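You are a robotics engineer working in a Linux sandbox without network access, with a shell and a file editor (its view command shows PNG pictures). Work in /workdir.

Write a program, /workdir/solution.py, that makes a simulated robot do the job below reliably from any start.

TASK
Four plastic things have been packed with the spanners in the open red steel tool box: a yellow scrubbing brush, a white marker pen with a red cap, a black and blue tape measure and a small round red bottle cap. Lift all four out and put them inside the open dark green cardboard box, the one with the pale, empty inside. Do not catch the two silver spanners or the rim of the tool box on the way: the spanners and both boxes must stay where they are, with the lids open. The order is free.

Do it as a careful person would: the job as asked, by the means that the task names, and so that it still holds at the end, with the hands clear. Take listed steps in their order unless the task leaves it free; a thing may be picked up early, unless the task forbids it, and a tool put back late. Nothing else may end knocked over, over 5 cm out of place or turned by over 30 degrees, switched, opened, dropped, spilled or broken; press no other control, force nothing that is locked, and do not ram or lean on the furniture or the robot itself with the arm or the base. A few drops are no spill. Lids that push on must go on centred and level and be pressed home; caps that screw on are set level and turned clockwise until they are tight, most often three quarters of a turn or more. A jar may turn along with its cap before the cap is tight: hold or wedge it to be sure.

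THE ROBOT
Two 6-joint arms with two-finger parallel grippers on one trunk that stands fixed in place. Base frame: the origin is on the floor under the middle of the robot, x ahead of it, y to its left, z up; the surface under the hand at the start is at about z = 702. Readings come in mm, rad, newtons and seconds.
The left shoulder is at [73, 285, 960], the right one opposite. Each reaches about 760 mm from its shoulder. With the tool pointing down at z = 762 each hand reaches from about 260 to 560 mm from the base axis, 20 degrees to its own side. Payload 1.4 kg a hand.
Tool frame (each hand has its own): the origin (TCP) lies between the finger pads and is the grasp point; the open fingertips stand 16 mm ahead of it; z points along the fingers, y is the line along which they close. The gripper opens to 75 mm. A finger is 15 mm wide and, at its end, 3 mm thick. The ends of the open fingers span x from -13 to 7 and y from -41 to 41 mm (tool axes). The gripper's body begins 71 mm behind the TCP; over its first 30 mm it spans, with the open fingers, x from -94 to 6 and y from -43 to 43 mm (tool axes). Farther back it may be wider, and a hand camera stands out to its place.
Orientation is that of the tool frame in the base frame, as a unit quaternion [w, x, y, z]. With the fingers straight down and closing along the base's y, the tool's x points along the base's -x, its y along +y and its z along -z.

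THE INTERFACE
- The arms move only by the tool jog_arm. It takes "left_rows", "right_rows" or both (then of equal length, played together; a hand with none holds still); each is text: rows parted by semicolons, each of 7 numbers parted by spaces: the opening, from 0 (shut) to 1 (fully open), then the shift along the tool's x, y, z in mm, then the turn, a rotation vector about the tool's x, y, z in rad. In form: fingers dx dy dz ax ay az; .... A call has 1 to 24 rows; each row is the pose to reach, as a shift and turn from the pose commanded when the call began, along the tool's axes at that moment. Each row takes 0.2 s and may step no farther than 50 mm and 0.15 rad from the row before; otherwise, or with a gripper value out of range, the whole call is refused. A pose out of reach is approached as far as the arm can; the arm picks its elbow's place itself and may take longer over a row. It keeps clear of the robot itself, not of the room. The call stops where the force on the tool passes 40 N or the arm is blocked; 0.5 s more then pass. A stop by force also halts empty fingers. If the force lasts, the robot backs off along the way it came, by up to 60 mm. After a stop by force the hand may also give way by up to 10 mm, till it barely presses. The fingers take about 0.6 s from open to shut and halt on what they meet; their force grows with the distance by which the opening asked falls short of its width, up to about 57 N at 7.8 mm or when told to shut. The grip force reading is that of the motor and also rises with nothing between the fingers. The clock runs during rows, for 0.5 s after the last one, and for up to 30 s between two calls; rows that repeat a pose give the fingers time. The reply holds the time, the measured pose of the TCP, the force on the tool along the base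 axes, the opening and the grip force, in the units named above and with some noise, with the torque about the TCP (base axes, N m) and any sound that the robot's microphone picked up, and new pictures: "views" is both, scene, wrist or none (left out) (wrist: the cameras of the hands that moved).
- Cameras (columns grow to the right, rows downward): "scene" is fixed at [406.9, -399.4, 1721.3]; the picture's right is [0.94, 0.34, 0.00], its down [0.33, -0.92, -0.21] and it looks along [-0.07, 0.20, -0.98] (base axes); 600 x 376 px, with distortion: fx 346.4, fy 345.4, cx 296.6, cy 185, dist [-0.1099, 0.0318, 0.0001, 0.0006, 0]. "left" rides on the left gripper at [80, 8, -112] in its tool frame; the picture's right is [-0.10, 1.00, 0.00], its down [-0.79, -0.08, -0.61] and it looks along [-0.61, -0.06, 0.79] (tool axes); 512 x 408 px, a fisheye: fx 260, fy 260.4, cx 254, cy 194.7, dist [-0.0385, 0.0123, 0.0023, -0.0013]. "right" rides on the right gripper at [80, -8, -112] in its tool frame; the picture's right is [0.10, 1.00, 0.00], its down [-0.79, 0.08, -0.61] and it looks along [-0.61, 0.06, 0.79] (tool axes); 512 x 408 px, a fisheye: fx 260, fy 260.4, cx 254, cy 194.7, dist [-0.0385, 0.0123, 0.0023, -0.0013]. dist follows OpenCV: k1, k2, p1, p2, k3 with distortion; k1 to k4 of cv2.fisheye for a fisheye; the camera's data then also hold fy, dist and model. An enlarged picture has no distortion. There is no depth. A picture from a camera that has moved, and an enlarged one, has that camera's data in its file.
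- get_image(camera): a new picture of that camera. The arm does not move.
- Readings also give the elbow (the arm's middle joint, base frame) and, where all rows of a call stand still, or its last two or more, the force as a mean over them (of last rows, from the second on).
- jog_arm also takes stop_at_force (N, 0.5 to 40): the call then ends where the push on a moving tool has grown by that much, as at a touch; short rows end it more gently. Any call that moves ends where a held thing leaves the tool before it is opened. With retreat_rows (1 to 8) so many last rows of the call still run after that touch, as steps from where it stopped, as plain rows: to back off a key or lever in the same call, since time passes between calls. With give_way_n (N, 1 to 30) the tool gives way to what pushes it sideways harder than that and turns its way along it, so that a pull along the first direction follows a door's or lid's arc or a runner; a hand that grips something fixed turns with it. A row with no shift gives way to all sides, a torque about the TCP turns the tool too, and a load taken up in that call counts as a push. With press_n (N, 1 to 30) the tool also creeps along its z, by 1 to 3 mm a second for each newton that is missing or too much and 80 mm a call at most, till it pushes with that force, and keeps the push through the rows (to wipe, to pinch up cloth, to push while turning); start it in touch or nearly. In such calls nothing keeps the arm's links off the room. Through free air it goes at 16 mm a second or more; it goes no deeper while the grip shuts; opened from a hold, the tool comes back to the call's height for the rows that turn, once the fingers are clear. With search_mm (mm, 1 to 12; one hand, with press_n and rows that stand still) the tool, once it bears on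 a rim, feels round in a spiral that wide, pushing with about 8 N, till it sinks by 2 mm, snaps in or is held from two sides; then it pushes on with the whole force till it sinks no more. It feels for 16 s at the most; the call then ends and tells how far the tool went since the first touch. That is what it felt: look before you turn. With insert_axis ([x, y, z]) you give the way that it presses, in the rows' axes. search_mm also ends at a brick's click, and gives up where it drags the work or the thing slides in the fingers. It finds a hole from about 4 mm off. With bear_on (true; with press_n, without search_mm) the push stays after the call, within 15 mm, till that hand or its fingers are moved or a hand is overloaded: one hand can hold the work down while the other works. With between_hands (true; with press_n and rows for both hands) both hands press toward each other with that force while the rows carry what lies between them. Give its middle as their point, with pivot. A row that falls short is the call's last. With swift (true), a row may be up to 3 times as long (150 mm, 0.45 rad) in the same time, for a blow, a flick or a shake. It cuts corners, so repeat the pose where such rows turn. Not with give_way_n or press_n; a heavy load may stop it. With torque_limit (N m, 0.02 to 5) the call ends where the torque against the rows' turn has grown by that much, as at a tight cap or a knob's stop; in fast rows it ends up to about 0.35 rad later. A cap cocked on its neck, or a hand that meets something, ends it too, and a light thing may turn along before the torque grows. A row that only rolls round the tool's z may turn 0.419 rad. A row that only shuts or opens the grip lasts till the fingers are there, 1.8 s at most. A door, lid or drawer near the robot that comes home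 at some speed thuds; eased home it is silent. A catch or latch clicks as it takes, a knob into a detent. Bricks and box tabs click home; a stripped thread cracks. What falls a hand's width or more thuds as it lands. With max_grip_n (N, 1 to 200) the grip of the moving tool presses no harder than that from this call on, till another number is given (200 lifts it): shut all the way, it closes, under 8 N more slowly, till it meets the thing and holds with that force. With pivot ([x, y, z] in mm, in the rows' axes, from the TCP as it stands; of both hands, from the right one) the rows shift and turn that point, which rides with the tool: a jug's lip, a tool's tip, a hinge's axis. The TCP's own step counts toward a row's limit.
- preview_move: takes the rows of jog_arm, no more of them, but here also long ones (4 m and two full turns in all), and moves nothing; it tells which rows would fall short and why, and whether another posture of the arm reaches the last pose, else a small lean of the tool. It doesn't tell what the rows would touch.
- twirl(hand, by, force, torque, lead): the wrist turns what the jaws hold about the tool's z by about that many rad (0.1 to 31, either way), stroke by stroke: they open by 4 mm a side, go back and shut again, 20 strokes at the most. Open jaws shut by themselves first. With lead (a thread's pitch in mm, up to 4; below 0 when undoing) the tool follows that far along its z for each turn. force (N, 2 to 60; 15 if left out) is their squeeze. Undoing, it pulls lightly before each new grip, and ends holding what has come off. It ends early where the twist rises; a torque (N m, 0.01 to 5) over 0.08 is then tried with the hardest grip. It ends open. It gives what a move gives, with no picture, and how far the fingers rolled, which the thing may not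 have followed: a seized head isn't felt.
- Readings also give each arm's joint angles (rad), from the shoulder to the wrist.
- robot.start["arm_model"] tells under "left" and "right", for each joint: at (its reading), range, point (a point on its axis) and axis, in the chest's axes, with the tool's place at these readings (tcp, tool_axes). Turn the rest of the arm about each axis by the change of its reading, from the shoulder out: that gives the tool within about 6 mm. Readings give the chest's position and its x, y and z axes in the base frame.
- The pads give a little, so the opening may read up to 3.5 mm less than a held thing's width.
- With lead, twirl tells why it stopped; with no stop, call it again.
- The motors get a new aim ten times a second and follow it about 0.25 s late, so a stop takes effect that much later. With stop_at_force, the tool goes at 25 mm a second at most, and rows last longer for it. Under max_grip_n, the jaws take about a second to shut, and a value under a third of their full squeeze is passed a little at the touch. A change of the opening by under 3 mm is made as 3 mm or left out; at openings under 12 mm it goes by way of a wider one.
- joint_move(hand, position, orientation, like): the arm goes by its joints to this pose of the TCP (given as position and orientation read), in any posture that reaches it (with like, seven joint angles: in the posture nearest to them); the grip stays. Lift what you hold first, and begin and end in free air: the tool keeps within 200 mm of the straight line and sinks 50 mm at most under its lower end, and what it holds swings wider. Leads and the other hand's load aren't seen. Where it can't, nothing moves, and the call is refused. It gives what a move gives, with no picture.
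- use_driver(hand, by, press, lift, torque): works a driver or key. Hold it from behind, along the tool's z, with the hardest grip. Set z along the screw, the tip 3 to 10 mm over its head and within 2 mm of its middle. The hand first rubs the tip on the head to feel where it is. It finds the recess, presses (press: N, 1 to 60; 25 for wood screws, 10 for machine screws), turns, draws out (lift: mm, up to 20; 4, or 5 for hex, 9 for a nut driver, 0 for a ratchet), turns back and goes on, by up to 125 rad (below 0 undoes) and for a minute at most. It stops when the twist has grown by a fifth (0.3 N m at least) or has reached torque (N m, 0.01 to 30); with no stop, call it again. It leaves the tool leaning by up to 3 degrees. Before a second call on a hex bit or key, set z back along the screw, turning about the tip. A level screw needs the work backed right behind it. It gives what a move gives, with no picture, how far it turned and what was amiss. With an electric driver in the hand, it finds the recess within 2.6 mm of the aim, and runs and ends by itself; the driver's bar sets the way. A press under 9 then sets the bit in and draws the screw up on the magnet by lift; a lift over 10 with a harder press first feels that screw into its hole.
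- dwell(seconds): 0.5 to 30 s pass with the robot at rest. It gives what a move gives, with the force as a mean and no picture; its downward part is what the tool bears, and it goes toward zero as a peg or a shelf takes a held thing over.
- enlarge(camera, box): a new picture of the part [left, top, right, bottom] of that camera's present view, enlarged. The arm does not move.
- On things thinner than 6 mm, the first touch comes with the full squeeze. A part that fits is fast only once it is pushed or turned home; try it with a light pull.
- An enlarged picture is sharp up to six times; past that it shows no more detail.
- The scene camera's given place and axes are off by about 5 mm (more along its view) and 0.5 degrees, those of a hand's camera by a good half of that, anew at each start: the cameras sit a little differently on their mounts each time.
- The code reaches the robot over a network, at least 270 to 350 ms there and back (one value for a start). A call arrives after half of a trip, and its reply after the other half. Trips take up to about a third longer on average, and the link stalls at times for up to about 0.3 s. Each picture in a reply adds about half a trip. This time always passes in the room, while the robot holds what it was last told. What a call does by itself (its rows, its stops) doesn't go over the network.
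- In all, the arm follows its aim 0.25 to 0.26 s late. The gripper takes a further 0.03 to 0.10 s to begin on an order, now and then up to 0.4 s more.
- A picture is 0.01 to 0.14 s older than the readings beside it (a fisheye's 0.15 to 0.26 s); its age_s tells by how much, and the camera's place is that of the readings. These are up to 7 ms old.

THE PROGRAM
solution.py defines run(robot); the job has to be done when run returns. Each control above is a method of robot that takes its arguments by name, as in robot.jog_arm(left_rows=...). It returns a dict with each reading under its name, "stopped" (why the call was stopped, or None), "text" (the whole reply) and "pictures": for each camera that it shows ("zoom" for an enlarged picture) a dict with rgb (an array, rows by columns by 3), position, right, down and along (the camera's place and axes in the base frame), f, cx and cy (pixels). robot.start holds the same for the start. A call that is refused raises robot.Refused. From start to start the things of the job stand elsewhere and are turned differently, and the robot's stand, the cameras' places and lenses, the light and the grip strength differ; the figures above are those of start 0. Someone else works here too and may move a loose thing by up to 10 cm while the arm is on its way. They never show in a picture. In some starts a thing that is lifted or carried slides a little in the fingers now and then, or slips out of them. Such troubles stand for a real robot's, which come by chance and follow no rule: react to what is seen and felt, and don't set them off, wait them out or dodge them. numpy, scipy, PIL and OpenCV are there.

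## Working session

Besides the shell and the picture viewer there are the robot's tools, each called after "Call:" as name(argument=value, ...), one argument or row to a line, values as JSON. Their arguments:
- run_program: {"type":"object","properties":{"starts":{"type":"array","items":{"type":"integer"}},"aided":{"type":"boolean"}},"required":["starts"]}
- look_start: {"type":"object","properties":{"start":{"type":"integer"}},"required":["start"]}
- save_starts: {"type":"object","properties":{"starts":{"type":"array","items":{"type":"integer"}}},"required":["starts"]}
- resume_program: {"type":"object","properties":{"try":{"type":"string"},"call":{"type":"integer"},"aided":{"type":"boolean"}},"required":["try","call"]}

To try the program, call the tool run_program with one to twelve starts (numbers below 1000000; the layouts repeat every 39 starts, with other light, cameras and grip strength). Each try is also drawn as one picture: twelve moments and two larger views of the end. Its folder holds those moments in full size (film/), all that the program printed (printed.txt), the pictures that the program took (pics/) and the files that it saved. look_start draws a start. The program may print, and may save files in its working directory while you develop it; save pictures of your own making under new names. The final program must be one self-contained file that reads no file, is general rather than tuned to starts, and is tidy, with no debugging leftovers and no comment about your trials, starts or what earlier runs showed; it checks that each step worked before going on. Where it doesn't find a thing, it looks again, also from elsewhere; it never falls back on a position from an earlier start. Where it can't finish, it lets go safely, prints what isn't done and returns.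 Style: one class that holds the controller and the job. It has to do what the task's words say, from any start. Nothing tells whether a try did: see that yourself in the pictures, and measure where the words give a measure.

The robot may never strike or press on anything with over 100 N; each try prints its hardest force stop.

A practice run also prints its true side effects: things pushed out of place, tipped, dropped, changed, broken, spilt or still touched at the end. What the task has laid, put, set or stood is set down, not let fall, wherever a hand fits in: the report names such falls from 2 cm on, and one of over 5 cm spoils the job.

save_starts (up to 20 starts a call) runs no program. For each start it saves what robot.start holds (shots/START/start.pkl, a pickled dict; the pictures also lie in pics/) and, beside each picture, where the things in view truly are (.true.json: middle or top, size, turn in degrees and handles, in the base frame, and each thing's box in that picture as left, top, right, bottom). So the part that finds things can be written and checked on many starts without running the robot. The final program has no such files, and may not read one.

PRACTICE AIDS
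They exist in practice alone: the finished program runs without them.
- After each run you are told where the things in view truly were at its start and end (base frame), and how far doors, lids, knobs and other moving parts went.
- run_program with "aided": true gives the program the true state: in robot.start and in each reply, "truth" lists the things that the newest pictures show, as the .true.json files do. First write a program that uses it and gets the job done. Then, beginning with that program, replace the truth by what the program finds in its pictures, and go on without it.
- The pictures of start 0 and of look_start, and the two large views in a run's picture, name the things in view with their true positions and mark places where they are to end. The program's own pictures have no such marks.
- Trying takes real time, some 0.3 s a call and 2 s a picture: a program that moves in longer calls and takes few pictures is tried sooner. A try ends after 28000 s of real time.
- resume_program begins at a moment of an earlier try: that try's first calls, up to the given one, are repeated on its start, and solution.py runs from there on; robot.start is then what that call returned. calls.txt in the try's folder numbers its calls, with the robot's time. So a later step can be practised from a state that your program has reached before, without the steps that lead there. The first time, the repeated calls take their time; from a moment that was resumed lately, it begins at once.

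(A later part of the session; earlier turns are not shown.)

```bash
cd /workdir; ls; ls runs 2>/dev/null | tail -30; wc -l src/*.py
```

```text
dev
kin0.py
pics
runs
shots
solution.py
src
src_v1
src_v2
start0
tab.py
v
006_start22
006_start26
006_start28
006_start29
006_start33
006_start34
006_start37
006_start8
007_start0
008_start18
008_start41
009_start103
009_start18
009_start41
010_start41
010_start44
010_start47
010_start55
010_start67
010_start68
011_start47
011_start55
011_start59
011_start65
011_start68
011_start71
011_start72
011_start73
011_start75
011_start77
  380 src/a_geom.py
  376 src/b_see.py
  165 src/c_ctrl.py
  400 src/d_plan.py
  282 src/e_look.py
  183 src/f_act.py
 1786 total
```

```bash
cd /workdir; cat src/a_geom.py
```

```text
"""Move the four plastic things from the red tool box into the green cardboard box.

The scene camera maps the bench. Each hand picture is matched against that map, which tells where the hand
truly is. Grasps, places and paths are chosen for the room they leave round the arm, and each step is checked.
Units are mm and rad; poses are 4 x 4 matrices in the base frame.
"""
from itertools import product
from types import SimpleNamespace as Record

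import cv2
import numpy as np
from scipy.spatial import ConvexHull
from scipy.spatial.transform import Rotation

cv2.ipp.setUseIPP(False)        # OpenCV's own template matching is far quicker on small pictures

DEG = np.pi / 180
BENCH, FLOOR = 702.0, 705.0     # heights of the bench and of the floor of either box
RANDOM = np.random.default_rng(0)


# ---------------------------------------------------------------------------------------------------- poses

def turn(axis, angle):
    angle = np.asarray(angle, float)
    i, j = (axis + 1) % 3, (axis + 2) % 3
    T = np.zeros(angle.shape + (4, 4))
    T[..., axis, axis] = T[..., 3, 3] = 1
    T[..., i, i] = T[..., j, j] = np.cos(angle)
    T[..., j, i] = np.sin(angle)
    T[..., i, j] = -T[..., j, i]
    return T


def shift(x=0.0, y=0.0, z=0.0):
    T = np.zeros(np.broadcast(x, y, z).shape + (4, 4)) + np.eye(4)
    T[..., 0, 3], T[..., 1, 3], T[..., 2, 3] = x, y, z
    return T


def planar(x, y, yaw, z=0.0):
    return shift(x, y, z) @ turn(2, yaw)


def inverse(T):
    return np.linalg.inv(T)


def apply(T, points):
    return np.asarray(points)[..., :3] @ T[..., :3, :3].swapaxes(-1, -2) + T[..., None, :3, 3]


def twist_of(T):
    return np.r_[T[:3, 3], Rotation.from_matrix(T[:3, :3]).as_rotvec()]


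def pose_of(twist):
    T = shift(*twist[:3])
    T[:3, :3] = cv2.Rodrigues(np.array(twist[3:], float))[0]
    return T


def yaw_of(T):
    return np.arctan2(T[..., 1, 0], T[..., 0, 0])


def shift_between(A, B):
    return np.linalg.norm((A - B)[:3, 3])


def grid(*axes):
    return np.array(list(product(*axes)), float).T


# ------------------------------------------------------------------------------------------------- the arms

HANDS = ('right', 'left')
SIDE = {'right': 1, 'left': -1}
LIMITS = np.array([[-2.4, 2.4], [-1.3, 2.0], [0.5, 3.0], [-1.53, 1.53], [0.4, 2.74], [-2.05, 2.05]])
LEVER = np.array([450.0, 450.0, 350.0, 250.0, 200.0, 130.0])    # how far the hand sweeps per rad of each joint
STIFFNESS = np.array([80.0, 80.0, 80.0, 10.0, 10.0, 10.0])      # N m per rad
STRAIGHT = np.arctan2(60, 245)      # the elbow's angle at full stretch; past it the arm would fold the other way
PARKED = np.array([-1.2, -0.35, 1.75, 1.35, np.pi / 2, 0.0])
DOWN = turn(1, np.pi)
FLANGE = turn(1, np.pi / 2) @ shift(44, 0, 166.3)
FULL_OPENING = 75.0
TIP = 16.0


def other_than(hand):
    return HANDS[hand == 'right']


def link_poses(hand, q):
    """Poses of upper arm, forearm, the two wrist links and the tool."""
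    s, q = SIDE[hand], np.moveaxis(np.asarray(q, float), -1, 0)
    upper = shift(60, -300 * s, 960) @ turn(2, s * q[0]) @ shift(20) @ turn(1, q[1])
    fore = upper @ shift(z=264) @ turn(1, q[2] - np.pi / 2)
    wrist = fore @ shift(245, 0, 60) @ turn(1, q[3])
    knuckle = wrist @ shift(74) @ turn(2, s * (np.pi / 2 - q[4]))
    return upper, fore, wrist, knuckle, knuckle @ turn(0, s * q[5]) @ FLANGE


def tool_pose(hand, q):
    return link_poses(hand, q)[-1]


def joints_for(hand, T, least_bend=0.0):
    """Elbow-up joint angles for tool poses; a pose beyond reach is approached until the elbow has the least bend."""
    s = SIDE[hand]
    W = shift(-60, 300 * s, -960) @ T @ inverse(FLANGE)
    azimuth = np.arctan2(W[..., 1, 3], W[..., 0, 3])
    W = turn(2, -azimuth) @ W
    pitch = np.arctan2(-W[..., 2, 0], W[..., 0, 0])
    out, up = W[..., 0, 3] - 20 - 74 * np.cos(pitch), W[..., 2, 3] + 74 * np.sin(pitch)
    a, b = 264.0, np.hypot(245, 60)
    bend = np.arccos(np.clip((out ** 2 + up ** 2 - a * a - b * b) / (2 * a * b), -1, np.cos(least_bend)))
    shoulder = np.arctan2(out, up) - np.arctan2(b * np.sin(bend), a + b * np.cos(bend))
    elbow = bend + STRAIGHT
    return np.stack([s * azimuth, shoulder, elbow, pitch - shoulder - elbow + np.pi / 2,
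                     np.pi / 2 - s * np.arcsin(np.clip(W[..., 1, 0], -1, 1)),
                     s * np.arctan2(-W[..., 1, 2], W[..., 1, 1])], -1)


def sag(hand, q):
    """How far one newton that hangs at the tool pulls each joint off its aim."""
    heights = tool_pose(hand, q + np.vstack([np.zeros(6), 1e-3 * np.eye(6)]))[:, 2, 3]
    return (heights[1:] - heights[0]) / STIFFNESS


def resample(path, step):
    """The same path through joint space, in even steps."""
    path = np.asarray(path, float)
    length = np.r_[0, np.cumsum(np.linalg.norm(np.diff(path, axis=0) * LEVER, axis=1))]
    at = np.linspace(0, length[-1], int(length[-1] / step) + 2)
    return np.stack([np.interp(at, length, column) for column in path.T], 1)


def beads(radius, *corners, gap=12.0):
    """Balls (x, y, z, radius) strung along a line through the corners."""
    corners = np.array(corners, float)
    points = [corners[:1]] + [np.linspace(a, b, int(np.linalg.norm(b - a) / gap + 1.9))[1:]
                              for a, b in zip(corners[:-1], corners[1:])]
    points = np.vstack(points)
    return np.c_[points, np.full(len(points), radius)]


def hand_balls(hand, opening):
    """Fingertips, rest of the fingers, gripper body and camera as balls in the tool frame."""
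    def both(*strings):
        balls = np.vstack(strings) + [0, opening / 2, 0, 0]
        return np.vstack([balls, balls * [1, -1, 1, 1]])
    tips = both(beads(1.5, (4.5, 8, -12), (4.5, 1.5, 14.5), (-4, 1.5, 14.5), (-26, 3, -12), gap=7),
                beads(1.5, (4.5, 1.5, 4), (4.5, 1.5, -8)))
    fingers = both(beads(3, (3, 9, -21), (3, 23, -52), (-91, 23, -53), (-62, 8, -41), (-35, 3, -21)),
                   beads(3, (3, 23, -63), (-91, 23, -63), gap=16), beads(3, (-20, 7, -20), (-22, 17, -42)),
                   beads(3, (3, 3, -22), (3, 3, -52)), beads(3, (-91, 3, -53), (-91, 12, -53)))
    rail = [(1, -38), (1, 38), (-89, 38), (-89, -38), (1, -38)]
    body = np.vstack([beads(5, *[(x, y, z) for x, y in rail], gap=16) for z in (-68, -81)]
                     + [beads(29, (-44, 0, -95), (-44, 0, -170), gap=15), beads(14, (-83, 0, -86), (-83, 0, -98))])
    y = -8 * SIDE[hand]
    return [tips, fingers, body, np.vstack([beads(7, (-12, 0, -122), (70, y, -122)), [[88, y, -122, 19]]])]


LINK_BALLS = [beads(44, (0, 0, 60), (0, 0, 264), gap=35),
              np.vstack([beads(37, (10, 0, 55), (215, 0, 60), gap=25), [[0, 0, 0, 52]]]),
              np.array([[0, 0, 0, 44], [22, 0, 18, 42], [42, 0, 42, 36]], float),
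              np.array([[0, 0, 10, 33], [0, 0, 28, 35], [0, 0, 46, 37]], float)]


# --------------------------------------------------------------------------------------- room between things

FAR = 60.0      # gaps wider than this are all alike


def solid(T, low, high, pad=0.0, tag='', round_=False):
    """A block (or upright cylinder) that spans low to high in the frame T, thickened by pad."""
    low, high = np.array(low, float), np.array(high, float)
    return Record(frame=inverse(T @ shift(*(low + high) / 2)), half=(high - low) / 2, pad=pad, tag=tag, round=round_)


def gaps(groups, solids):
    """Gap of each group of balls, given as (poses, balls), to each solid: an array of poses x groups x solids."""
    frames = np.array([s.frame for s in solids], np.float32)
    half = np.array([s.half for s in solids], np.float32)
    pad = np.array([s.pad for s in solids], np.float32)
    round_ = np.array([s.round for s in solids])
    result = np.full((len(groups[0][0]), len(groups), len(solids)), FAR, np.float32)
    for g, (poses, balls) in enumerate(groups):
        poses, balls = poses.astype(np.float32), balls.astype(np.float32)
        middle = np.append((balls[:, :3].min(0) + balls[:, :3].max(0)) / 2, np.float32(1))
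        span = (np.linalg.norm(balls[:, :3] - middle[:3], axis=1) + balls[:, 3]).max()
        rough = ((poses @ middle) @ frames[:, :3].reshape(-1, 4).T).reshape(len(poses), -1, 3)
        rough = np.maximum(np.abs(rough) - half, 0)
        near = np.argwhere(np.einsum('psi,psi->ps', rough, rough) < (span + pad + FAR) ** 2)
        columns = np.vstack([balls[:, :3].T, np.ones(len(balls), np.float32)])
        for p, s in (near[i:i + 1500].T for i in range(0, len(near), 1500)):
            d = np.abs((frames[s, :3] @ poses[p]).reshape(-1, 4) @ columns).reshape(len(p), 3, -1)
            discs = round_[s]
            if discs.any():
                d[discs, 0], d[discs, 1] = np.hypot(d[discs, 0], d[discs, 1]), 0
            d -= half[s][:, :, None]
            inside = np.minimum(d.max(1), 0)
            np.maximum(d, 0, out=d)
            distance = np.sqrt(np.einsum('pik,pik->pk', d, d)) + inside - balls[:, 3]
            result[p, g, s] = np.minimum(distance.min(1) - pad[s], FAR)
    return result


def risk(gap, scale=15.0):
    """Cost of a gap: about 1 at the given scale, rising fast below it."""
    floor = scale / 4
    return (scale / np.maximum(gap, floor)) ** 2 - (scale / FAR) ** 2 + 4 * np.maximum(floor - gap, 0)


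# ---------------------------------------------------------------------------------- shapes of boxes and things

STEEL_HALF, STEEL_RIM = (192.5, 121.5), 778.0
STEEL_LID = shift(0, 124, STEEL_RIM) @ turn(0, -100 * DEG)      # the lid lies along -y of this frame
CARD_HALF, CARD_RIM = (111.0, 76.0), 773.0
CARD_LID = shift(0, 76, 775) @ turn(0, -150 * DEG)


def walls(T, half, low, high, thick, tag, middle=0.0):
    x, y = half
    T = T @ shift(y=middle)
    return [solid(T, (*a, low), (*b, high), tag=tag) for a, b in (
        ((-x, -y), (thick[0] - x, y)), ((x - thick[0], -y), (x, y)),
        ((-x, -y), (x, thick[1] - y)), ((-x, y - thick[1]), (x, y)))]


def steel_solids(T):
    lid = T @ STEEL_LID
    return (walls(T, STEEL_HALF, BENCH, STEEL_RIM, (4, 4), 'steel')
            + walls(lid, (194, 124), 0, 26, (5, 5), 'steel', -123)
            + [solid(lid, (-194, -247, 22), (194, 1, 27), tag='steel'),
               solid(lid, (-75, -140, 27), (75, -105, 65), tag='steel')]
            + [solid(lid, (x - 22, -257, 0), (x + 22, -247, 24), tag='steel') for x in (-140, 140)]
            + [solid(T, (x - 16, -135, 740), (x + 16, -122, 795), tag='steel') for x in (-140, 140)])


def card_solids(T):
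    lid = T @ CARD_LID
    ears = [lid @ shift(s * 111, -153) @ turn(2, s * 15 * DEG) @ shift(s * 23) for s in (-1, 1)]
    return (walls(T, CARD_HALF, BENCH, CARD_RIM, (5, 2), 'card')
            + [solid(lid, (-112, -154, -1), (112, 0, 2), tag='card lid'),
               solid(lid, (-112, -155, -66), (112, -152, 0), tag='card lid')]
            + [solid(ear, (-23, -3, -62), (23, 3, -8), tag='card lid') for ear in ears])


TRUNK = [solid(shift(), (-60, -415, 825), (172, 415, 893), tag='trunk'),
         solid(shift(), (-35, -35, 893), (35, 35, 1700), tag='trunk', round_=True)]


def arm_solids(hand, q):
    upper, fore, _, _, tool = link_poses(hand, q)
    return [solid(upper, (0, 0, 0), (0, 0, 264), 50), solid(fore, (0, 0, 50), (265, 0, 50), 50),
            solid(tool, (-85, -50, -250), (0, 50, 0), 20), solid(tool, (0, 0, -122), (90, 0, -122), 25)]


def hand_solids(tool, opening):
    """What the hand hides from its own camera."""
    solids = [solid(tool, (-94, -66, -200), (7, 66, -58))]
    for side, (z0, z1, back, thick) in product((-1, 1), (
            (4, 16, -14, 5), (-8, 4, -23, 8), (-20, -8, -34, 12), (-32, -20, -50, 16), (-45, -32, -70, 21),
            (-60, -45, -94, 27))):
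        y = sorted((side * (opening / 2 - 1), side * (opening / 2 + thick)))
        solids.append(solid(tool, (back, y[0], z0), (7, y[1], z1)))
    return solids


def loop(a, b, count=16):
    angle = np.arange(count) * 2 * np.pi / count
    return np.c_[a * np.cos(angle), b * np.sin(angle)]


def prism(outline, axis, *levels):
    """The outline repeated at these levels along the axis."""
    return np.vstack([np.insert(np.asarray(outline, float), axis, level, 1) for level in levels])


def rim(*corners):
    return beads(0, *[(x, y, 0) for x, y in corners + corners[:1]], gap=15)[:-1, :2]


def hold(point, axis, width, rolls=(0,), cost=0.0, skews=(0,), flat=True):
    """Where the pads go, along which line they close, and by how much the tool may be rolled or skewed off it."""
    return Record(point=np.array([point], float), axis=np.array(axis, float), width=width, rolls=rolls, cost=cost,
                  skews=skews, flat=flat)


def spanner(length, head):
    x = length / 2 - head / 2
    return Record(parts=[(1, prism(rim((-x, -5), (x, -5), (x, 5), (-x, 5)), 2, 2, 5)),
                         (0.4, prism(loop(head * 0.35, head * 0.35, 8) - [x + head * 0.15, 0], 2, 0, 7)),
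                         (0.6, prism(loop(head / 2, head / 2, 8) + [x, 0], 2, 0, 7))],
                  clues=('white',), rests=[shift()], blocks=[(0,), (1,), (2,)])


BRUSH_BLOCK = rim((-81, -17), (-75, -23), (45, -31.5), (58, -26), (78, -8), (81.5, 0), (78, 8), (58, 26), (45, 31.5),
                  (-75, 23), (-81, 17))
TAPE_SIDE = rim((-35, 0), (35, 0), (36, 30), (31, 48), (24, 61), (13, 65), (0, 66), (-13, 64), (-24, 56), (-32, 44),
                (-36, 28))
TAPE_CLIP = np.array([(-11, 15, 16), (-11, 15, 62), (11, 15, 62), (11, 15, 16)], float)
LYING = [turn(0, 90 * DEG), turn(0, -90 * DEG)]

# parts: convex pieces, each with a tone for each clue; blocks: which parts share a collision block; rests: ways to lie still
SHAPES = {
    'tape measure': Record(
        clues=('dark',), parts=[(1, prism(TAPE_SIDE, 1, -15, 15)), (0, TAPE_CLIP), (0, TAPE_CLIP * [-1, -1, 1])],
        blocks=[(0,)], rests=[shift()] + LYING, force=45, weight=1.5, yaw_step=45,
        holds=[hold((x, 0, 45), (0, 1, 0), 32, (-8, 0, 8), abs(x) / 25, (-24, -12, 0, 12, 24)) for x in (-13, 0, 13)]
        + [hold((0, 0, 33), (0, 0, 1), 66, cost=1), hold((-1, 0, 34), (1, 0, 0), 68, (-8, 0, 8), 9)]),
    'marker pen': Record(
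        clues=('white', 'red'),
        parts=[((1, 0), prism(loop(8.4, 8.4, 8), 0, *np.linspace(-60, 18, 6))),
               ((0, 1), prism(loop(9.2, 9.2, 8), 0, *np.linspace(20, 67.5, 4))),
               ((0, 1), prism(loop(7.5, 7.5, 8), 0, -67.5, -61))],
        blocks=[(0, 1, 2)], rests=[shift()], force=30, weight=0.2, yaw_step=180,
        holds=[hold((x, 0, 0), (0, 1, 0), 16.5, (-12, -6, 0, 6, 12), abs(x) / 30, (-12, 0, 12), False)
               for x in (-45, -25, -3, 35)]),
    'bottle cap': Record(
        clues=('red',), parts=[(1, prism(loop(20, 20), 2, -11, 11))],
        blocks=[(0,)], rests=[shift(), LYING[0]], force=18, weight=0.1, yaw_step=30,
        holds=[hold((0, 0, 0), (np.cos(a), np.sin(a), 0), 40, (-8, 0, 8)) for a in np.arange(12) * 15 * DEG]
        + [hold((0, 0, 0), (0, 0, 1), 22)]),
    'brush': Record(
        clues=('yellow',),
        parts=[(0, prism(BRUSH_BLOCK * 0.9, 2, 0, 12)), (1, prism(BRUSH_BLOCK, 2, 24, 37)),
               (1, np.vstack([prism(loop(13, 9.5, 8) + [0, 74], 0, *np.linspace(-52, 33, 5)),
                                     prism(loop(9, 12, 6) - [62, 0], 2, 66), prism(loop(9, 12, 6) + [46, 0], 2, 62)])),
               (1, prism(loop(9, 12, 6) - [63, 0], 2, 38, 66)),
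               (1, prism(loop(9, 12, 6) + [50, 0], 2, 38, 62))],
        blocks=[(0, 1), (2, 3, 4)], rests=[shift(), turn(0, 112 * DEG), turn(0, -112 * DEG)], force=50, weight=1.0, yaw_step=180,
        holds=[hold((3, 0, 73), (0, 1, 0), 26, (-45, -33, -22, -11, 0, 11, 22, 33, 45), 0, (-10, 0, 10), False),
               hold((0, 0, 74), (0, 0, 1), 20, (-20, 0, 20), 1, flat=False)]),
    'long spanner': spanner(174, 30),
    'short spanner': spanner(141, 23),
    'bottle': Record(
        clues=('ruddy', 'dark'),
        parts=[((0.5, 0), prism(loop(36, 36), 2, 0, 100)),
               ((1, 0), np.vstack([prism(loop(36, 36), 2, 100, 135), prism(loop(18, 18), 2, 172)])),
               ((0, 2), prism(loop(19, 19), 2, 174, 194))], blocks=[(0, 1, 2)]),
}
TO_MOVE = ('marker pen', 'tape measure', 'bottle cap', 'brush')     # the tall brush would bar the way if it came sooner
SPANNERS = ('long spanner', 'short spanner')
TO_FIND = ('brush', 'tape measure', 'marker pen', 'bottle cap') + SPANNERS
ROUND = ('bottle cap', 'bottle')


def corners_of(name):
    return np.vstack([points for _, points in SHAPES[name].parts])


def balls_of(name, T):
    points = apply(T, corners_of(name))
    return np.c_[points, np.ones(len(points))]


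def filling_of(name):
    """Balls on and inside the thing, so that it can't straddle another unnoticed."""
    points = np.vstack([part + np.array(inward) * (part.mean(0) - part) for _, part in SHAPES[name].parts
                        for inward in (0, (0, 1, 0), (0.5, 0, 0.5), (0.2, 0.5, 0))])
    points = np.unique(points.round(), axis=0)
    return np.c_[points, np.ones(len(points))]


def thing_solids(name, T, tag=None):
    shape = SHAPES[name]
    clouds = [np.vstack([shape.parts[i][1] for i in block]) for block in shape.blocks]
    return [solid(T, c.min(0), c.max(0), tag=tag or name, round_=name in ROUND) for c in clouds]


def level_of(name, T):
    return apply(T, corners_of(name))[..., 2].min(-1)


def set_down(name, T, level):
    """The poses T, raised or lowered until the thing rests on that level."""
    return shift(z=level - level_of(name, T)) @ T
```

```bash
cd /workdir; cat src/c_ctrl.py src/f_act.py
```

```text
# -------------------------------------------------------------------------------------------------- the job

FRICTION = np.array([3, 10, 4, 4, 5, 6]) / 1000     # how far each joint trails its aim, in rad
ARM_DOUBT = np.r_[np.array([1.5, 1.2, 1.2, 2.5, 2.5, 3]) * DEG, 10, 10, 4]
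NUDGE = 4.0         # gap credited to things in the green box, where a nudge does no harm
SLIDE = 10.0        # how far a carried thing may slide down in the fingers unnoticed
HOVER = 7.0         # height over a thing's top from which the fingertips press down to drag it
AWKWARD = 17        # the cost of a grasp beyond which it is worth shifting the thing first
CLASH = 100         # the cost of planning one thing where it bars the way for another


class Job:
    """The controller and the job. A step that goes wrong raises RuntimeError, and the job takes stock anew."""

    def __init__(self, robot):
        self.robot, self.reading = robot, robot.start
        self.boxes, self.things, self.charts, self.arms = {}, {}, {}, {}
        self.bottles, self.first_scene, self.alarms = [], None, []
        self.tries = dict.fromkeys(TO_MOVE, 0)
        for hand in HANDS:
            mount = inverse(self.read_pose(hand)) @ view_of(robot.start['pictures'][hand]).pose
            self.arms[hand] = Record(
                aim=self.read_joints(hand), sense=np.zeros(6), grip=1.0, mount=mount, drift=0.2,
                fitted=False, error=np.zeros(9), doubt=np.diag(ARM_DOUBT ** 2), seen_at=None, held=None)

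    # ------------------------------------------------------------------------------------- where the arms are

    def read_pose(self, hand):
        T = shift(*self.reading[hand + '_position'])
        T[:3, :3] = Rotation.from_quat(np.roll(self.reading[hand + '_orientation'], -1)).as_matrix()
        return T

    def read_joints(self, hand):
        return joints_for(hand, self.read_pose(hand))

    def tool(self, hand, error=None):
        """The tool's true pose: the readings, put right by six joint offsets and a shift."""
        error = self.arms[hand].error if error is None else error
        return shift(*error[6:]) @ tool_pose(hand, self.read_joints(hand) + error[:6])

    def joints(self, hand):
        return joints_for(hand, self.tool(hand))

    def as_read(self, hand, q):
        """What the readings say at these true joint angles."""
        error = self.arms[hand].error
        return joints_for(hand, shift(*-error[6:]) @ tool_pose(hand, q)) - error[:6]

    def opening(self, hand):
        return self.reading[hand + '_opening']

    # ------------------------------------------------------------------------------------------------ moving

    def jog(self, hand, aims, **options):
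        """One call that takes the commanded pose through these joint angles."""
        arm, aims = self.arms[hand], joints_for(hand, tool_pose(hand, aims), least_bend=0.25)
        steps = inverse(tool_pose(hand, arm.aim)) @ tool_pose(hand, aims)
        rows = '; '.join(' '.join(f'{value:.5f}' for value in (arm.grip, *twist_of(T))) for T in steps)
        self.reading = self.robot.jog_arm(**{hand + '_rows': rows}, **options)
        arm.aim = aims[-1]
        if self.reading['stopped']:
            arm.aim, arm.drift = self.read_joints(hand), 1.0
            raise RuntimeError(f'the {hand} arm was stopped: {self.reading["stopped"]}')

    def lead(self, hand, q):
        """How far the aim has to lead these joint angles, against friction and the load's weight."""
        arm = self.arms[hand]
        return FRICTION * arm.sense + (SHAPES[arm.held.name].weight * sag(hand, q) if arm.held else 0)

    def rows_along(self, hand, path, room, speed):
        """Readings to pass through, one for each row: short steps where it is tight, and a rest at the end."""
        path = resample(path, 3)
        stride = speed if room is None else np.clip(0.8 * room(path).min(1), 7, speed)[1:]
        path = self.as_read(hand, path)
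        tools = tool_pose(hand, path)
        moves = np.array([twist_of(T) for T in inverse(tools[:-1]) @ tools[1:]])
        sweep = np.max([np.linalg.norm(moves[:, :3], axis=1), np.linalg.norm(moves[:, 3:], axis=1) * 300,
                        np.abs(np.diff(path, axis=0) * LEVER).max(1) / 2], axis=0)
        clock = np.r_[0, np.cumsum(sweep / stride)]
        ticks = np.linspace(0, clock[-1], int(clock[-1]) + 2)
        ticks = np.r_[ticks[1:-1], ticks[-1] - 0.3 * ticks[1], ticks[-1], ticks[-1]]
        return np.stack([np.interp(ticks, clock, column) for column in path.T], 1)

    def follow(self, hand, path, room=None, speed=40.0, look=False):
        """Move along a path of true joint angles. With look, the last reply holds the hand's picture."""
        arm, before = self.arms[hand], self.read_joints(hand)
        rows = self.rows_along(hand, path, room, speed)
        trim = arm.aim - before - self.lead(hand, before)
        parts = np.array_split(rows, (len(rows) + 23) // 24)
        for part in parts:
            aims, travel = [], 0.0
            for q in part:
                step, before = q - before, q
                travel += np.linalg.norm(step * LEVER)
                arm.sense = np.clip(arm.sense + np.where(np.abs(step) * LEVER > 0.25, step / 0.0015, 0), -1, 1)
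                trim = trim * np.exp(-np.linalg.norm(step * LEVER) / 40)
                aims.append(q + self.lead(hand, q) + trim)
            views = {'views': 'wrist'} if look and part is parts[-1] else {}
            self.jog(hand, self.ease_in(hand, np.array(aims)), **views)
            off = (tool_pose(hand, before) - self.read_pose(hand))[:3, 3]
            if np.linalg.norm(off) > 30:
                raise RuntimeError(f'the {hand} arm is {np.linalg.norm(off):.0f} mm off its path')
            if travel > 80:     # after a stop the commanded pose is known only roughly, and is learnt anew
                arm.aim = arm.aim - arm.drift * (before - self.read_joints(hand))
                arm.drift = max(arm.drift / (1 + arm.drift), 0.05)

    def ease_in(self, hand, aims):
        """Shorten any row that would be too long a step from the one before."""
        before = self.arms[hand].aim
        for aim in aims:
            step = twist_of(inverse(tool_pose(hand, before)) @ tool_pose(hand, aim))
            excess = max(np.linalg.norm(step[:3]) / 47, np.linalg.norm(step[3:]) / 0.14, 1)
            aim[:] = before = before + (aim - before) / excess
        return aims

    def settle(self, hand, q, tolerance):
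        """Correct what friction and sag have left, until the fingertips stand at their goal or something is in the way."""
        before = np.inf
        for _ in range(3):
            miss = np.linalg.norm((self.tool(hand) - tool_pose(hand, q))[:3, 3])
            if miss < tolerance or miss > 0.8 * before:
                break
            before = miss
            self.follow(hand, [self.joints(hand), q], speed=8)

    def relieve(self, hand):
        """Stop pressing on whatever is in the way."""
        self.jog(hand, self.ease_in(hand, np.linspace(self.arms[hand].aim, self.read_joints(hand), 4)[1:]))

    def set_grip(self, hand, opening, **options):
        self.arms[hand].grip = float(np.clip(opening / FULL_OPENING, 0, 1))
        self.jog(hand, self.arms[hand].aim[None], **options)

    def go(self, hand, q, target=None, look=False):
        room = self.room_now(hand, target)
        self.follow(hand, self.path_to(hand, q, room), room, look=look)

    def approach(self, hand, path, place, look, target=None):
        """Follow the path into a place, with stops from which the hand's camera can tell where the hand is.
        At each, look(picture) gives the goal anew. The last stretch is left to the caller."""
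        located, room = False, self.room_now(hand, target)
        for distance in (170, 90, 35):
            path = resample(path, 3)
            steps = np.linalg.norm(np.diff(tool_pose(hand, path)[:, :3, 3], axis=0), axis=1)
            stop, tight = np.searchsorted(np.cumsum(steps), steps.sum() - np.array([distance, 90])) + 1
            if distance > 90 and (stop == 1 or room(path[stop:tight + 1]).min() > 18):
                continue
            stop = next((i for i in range(stop, 5 * located, -3) if self.has_sight(hand, path[i], place)), None)
            if stop is None:
                continue
            self.follow(hand, path[:stop + 1], room, look=True)
            picture, path = self.reading['pictures'][hand], path[stop:]
            if self.locate(hand, picture, place):
                located, goal = True, look(picture)
                room = self.room_now(hand, target)
                path = self.bend(hand, path, goal, room)
            elif not located:
                raise RuntimeError(f'the {hand} hand does not see what it should in front of it')
        return path, room

    def park(self, hand, target=None):
        if np.abs(self.read_joints(hand) - PARKED).max() > 0.25:
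            self.go(hand, PARKED, target)

    # ------------------------------------------------------------------------------------- taking and putting

    def holds(self, hand):
        held = self.arms[hand].held
        return held is not None and 0.55 * held.hold.width < self.opening(hand) < held.hold.width + 7

    def reach_for(self, name, hand, tool, path):
        """Bring the hand to the tool pose, which is meant for the thing where it is believed to be now."""
        planned = self.things[name]

        def look(picture):
            self.watch_things(hand, picture, name)
            change = self.things[name] @ inverse(planned)
            if name in ROUND and planned[2, 2] > 0.9:
                change = shift(*(self.things[name] - planned)[:3, 3])
            q = joints_for(hand, change @ tool)
            if self.room_now(hand, name)(q).min() < 2:
                raise RuntimeError(f'there is no room at the {name}')
            return q

        path, room = self.approach(hand, path, self.place_of(planned), look, name)
        self.follow(hand, path, room, speed=12)
        self.settle(hand, path[-1], 2.2)
        miss = (inverse(tool_pose(hand, path[-1])) @ self.tool(hand))[:3, 3]
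        if np.linalg.norm(miss) > 9:
            raise RuntimeError(f'the {hand} hand does not get to the {name}')
        return miss

    def take(self, grasp, path):
        hand, name = grasp.hand, grasp.name
        miss = self.reach_for(name, hand, grasp.tool, path)
        self.set_grip(hand, 0, max_grip_n=SHAPES[name].force)
        grasp.origin, grasp.carried = self.things.pop(name), shift(-miss[0], 0, -miss[2]) @ grasp.carried
        self.arms[hand].held = grasp
        DEBUG('grip', name, self.opening(hand), miss)
        if not self.holds(hand):
            self.let_go(hand, grasp.origin)
            del self.things[name]
            raise RuntimeError(f'the {hand} hand did not get hold of the {name}')

    def check_hold(self, hand):
        if not self.holds(hand):
            raise RuntimeError(f'the {self.arms[hand].held.name} has slipped out of the hand')

    def put(self, hand, thing, path):
        """Carry what the hand holds along the path, and lower it till it stands at the pose thing."""
        name, q, goal = self.arms[hand].held.name, path[-1], tool_pose(hand, path[-1])
        path, room = self.approach(hand, path, self.place_of(thing), lambda picture: self.check_hold(hand) or q)
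        path = resample(path, 2)
        above = max((tool_pose(hand, path)[:, 2, 3] > goal[2, 3] + SLIDE + 4).sum(), 2)
        self.follow(hand, path[:above], room, speed=12)
        self.settle(hand, path[above - 1], 3.5)
        self.check_hold(hand)
        self.follow(hand, [*path[above - 1:], joints_for(hand, shift(z=-4) @ goal)], speed=7)
        DEBUG('put', name, (self.tool(hand) - goal)[:3, 3], self.reading[hand + '_wrist_force'], self.opening(hand))
        self.relieve(hand)
        self.check_hold(hand)
        self.let_go(hand, shift(*(self.tool(hand) - goal)[:2, 3]) @ thing)

    def let_go(self, hand, thing):
        """Open the fingers, with the thing at that pose, and take the hand away."""
        arm = self.arms[hand]
        held, arm.held = arm.held, None
        self.things[held.name] = thing
        self.set_grip(hand, max(held.hold.width, self.opening(hand)) + 12)
        self.park(hand, 'packed' if self.place_of(thing) == 'card' else held.name)

    def move(self, options, later=()):
        """Take a thing and set it down elsewhere. Both paths are planned first, so as not to linger with it."""
        for _ in range(4):
            way = self.leave_room(options, later)[0] if later else options[0]
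            grasp, hand = way.grasp, way.grasp.hand
            DEBUG('move', grasp.name, hand, grasp.cost, way.cost, 'width', grasp.hold.width, 'to', way.thing[:3, 3])
            self.make_ready(hand, grasp.opening)
            path = self.route(hand, self.joints(hand), grasp.q, self.room_now(hand, grasp.name))
            carry = None if path is None else self.route(hand, grasp.q, way.q, self.room_with(grasp), loaded=True)
            if carry is not None:
                self.take(grasp, path)
                fade = np.clip(1 - np.arange(len(carry)) / 8, 0, 1)[:, None]
                return self.put(hand, way.thing, carry + fade * (self.joints(hand) - carry[0]))
            options = [other for other in options if other.grasp is not grasp] or options[1:] or options
        raise RuntimeError(f'there is no clear path for the {grasp.name}')

    def drag(self, way):
        """Press the shut fingertips on the thing's top and slide it to where it is easier to take."""
        hand, name, before = way.hand, way.name, self.things[way.name]
        DEBUG('drag', name, hand, way.cost, way.after, (way.thing - before)[:2, 3], np.arccos(-way.tools[[0, -1], 2, 2]) / DEG)
        self.make_ready(hand, 0)
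        above = shift(z=HOVER) @ way.tools
        self.reach_for(name, hand, above[0], self.path_to(hand, joints_for(hand, above[0]), self.room_now(hand, name)))
        offset = shift(*np.outer((self.things[name] - before)[:3, 3], np.linspace(1, 0, len(above))))
        stroke = [self.tool(hand), *(offset @ shift(z=-HOVER) @ way.tools), shift(z=HOVER) @ above[-1]]
        self.follow(hand, joints_for(hand, np.array(stroke)), speed=6)
        self.things[name] = way.thing
        self.park(hand, name)
        del self.things[name]       # the next survey finds where it has really got to

    def make_ready(self, hand, opening):
        self.get_bearings(hand)
        self.park(other_than(hand))
        self.set_grip(hand, opening, max_grip_n=200 if opening else 10)

    def free_hands(self):
        """After a mishap: set down again, where it was taken, what a hand still holds."""
        for hand, arm in self.arms.items():
            if self.holds(hand):
                goal = joints_for(hand, arm.held.origin @ inverse(arm.held.carried))
                self.put(hand, arm.held.origin, self.path_to(hand, goal, self.room_now(hand), loaded=True))
            arm.held = None

    # ----------------------------------------------------------------------------------------------- the job

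    def left_over(self):
        return [name for name in TO_MOVE if name not in self.things or self.place_of(self.things[name]) != 'card']

    def work_on(self, name, later):
        """One step toward getting this thing into the green box; False if there is none."""
        T, packed = self.things[name], [other for other in TO_MOVE if other not in self.left_over()]
        options, patient = self.options(name, T, 'card'), self.tries[name] < 4
        ways = options or self.options(name, T, 'card', packed)
        cost = min([way.grasp.cost for way in ways], default=40)
        first = self.best_shift(name, cost) if cost > AWKWARD and (patient or not ways) else None
        if not first and not options and patient:
            first = self.best_repacking(name, packed)
        if first:
            self.drag(first) if hasattr(first, 'tools') else self.move([first])
            return True
        for rise in (19, 23, 33):       # with no floor left, it goes on top of a low thing
            options = options or self.options(name, T, 'card', rise=rise)
        if options:
            self.move(options, later)
        return bool(options)

    def advance(self):
        """Work on the first thing that allows it; one that has given trouble goes to the back."""
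        todo = sorted(self.left_over(), key=lambda name: self.tries[name] // 4)
        for name in todo:
            self.tries[name] += 1
            if name in self.things and self.work_on(name, [other for other in todo if other != name]):
                return

    def take_stock(self):
        self.free_hands()
        self.survey()

    def succeeds(self, step):
        try:
            step()
        except (RuntimeError, ValueError, cv2.error, self.robot.Refused) as trouble:
            print('Trouble:', trouble)
            DEBUG(traceback.format_exc(-3) if not isinstance(trouble, RuntimeError) else '')
            return False
        return True

    def run(self):
        self.succeeds(self.set_out)
        mishaps = 0
        while mishaps < 4:
            mishaps = 0 if self.succeeds(self.take_stock) else mishaps + 1
            if not mishaps:
                if all(self.tries[name] >= 8 for name in self.left_over()):
                    break
                self.succeeds(self.advance)
        for hand in HANDS:
            self.succeeds(lambda: self.withdraw(hand))
        left = self.left_over()
        print('Not in the green box: ' + ', '.join(left) if left else 'All four things are in the green box.')

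    def withdraw(self, hand):
        """Lower what the hand may still hold as far as there is room, let go of it, and park."""
        held = self.arms[hand].held
        if self.holds(hand):
            path = joints_for(hand, shift(z=-np.arange(0.0, 400, 2)) @ self.tool(hand))
            gap = self.room_now(hand)(path).min(1)
            free = np.cumprod((gap > min(gap[0] - 1, 6)) & (self.slack(hand, path) > 0)).sum()
            self.follow(hand, path[:max(free, 2)], speed=10)
            self.let_go(hand, self.tool(hand) @ held.carried)
        self.park(hand)


def run(robot):
    Job(robot).run()
```

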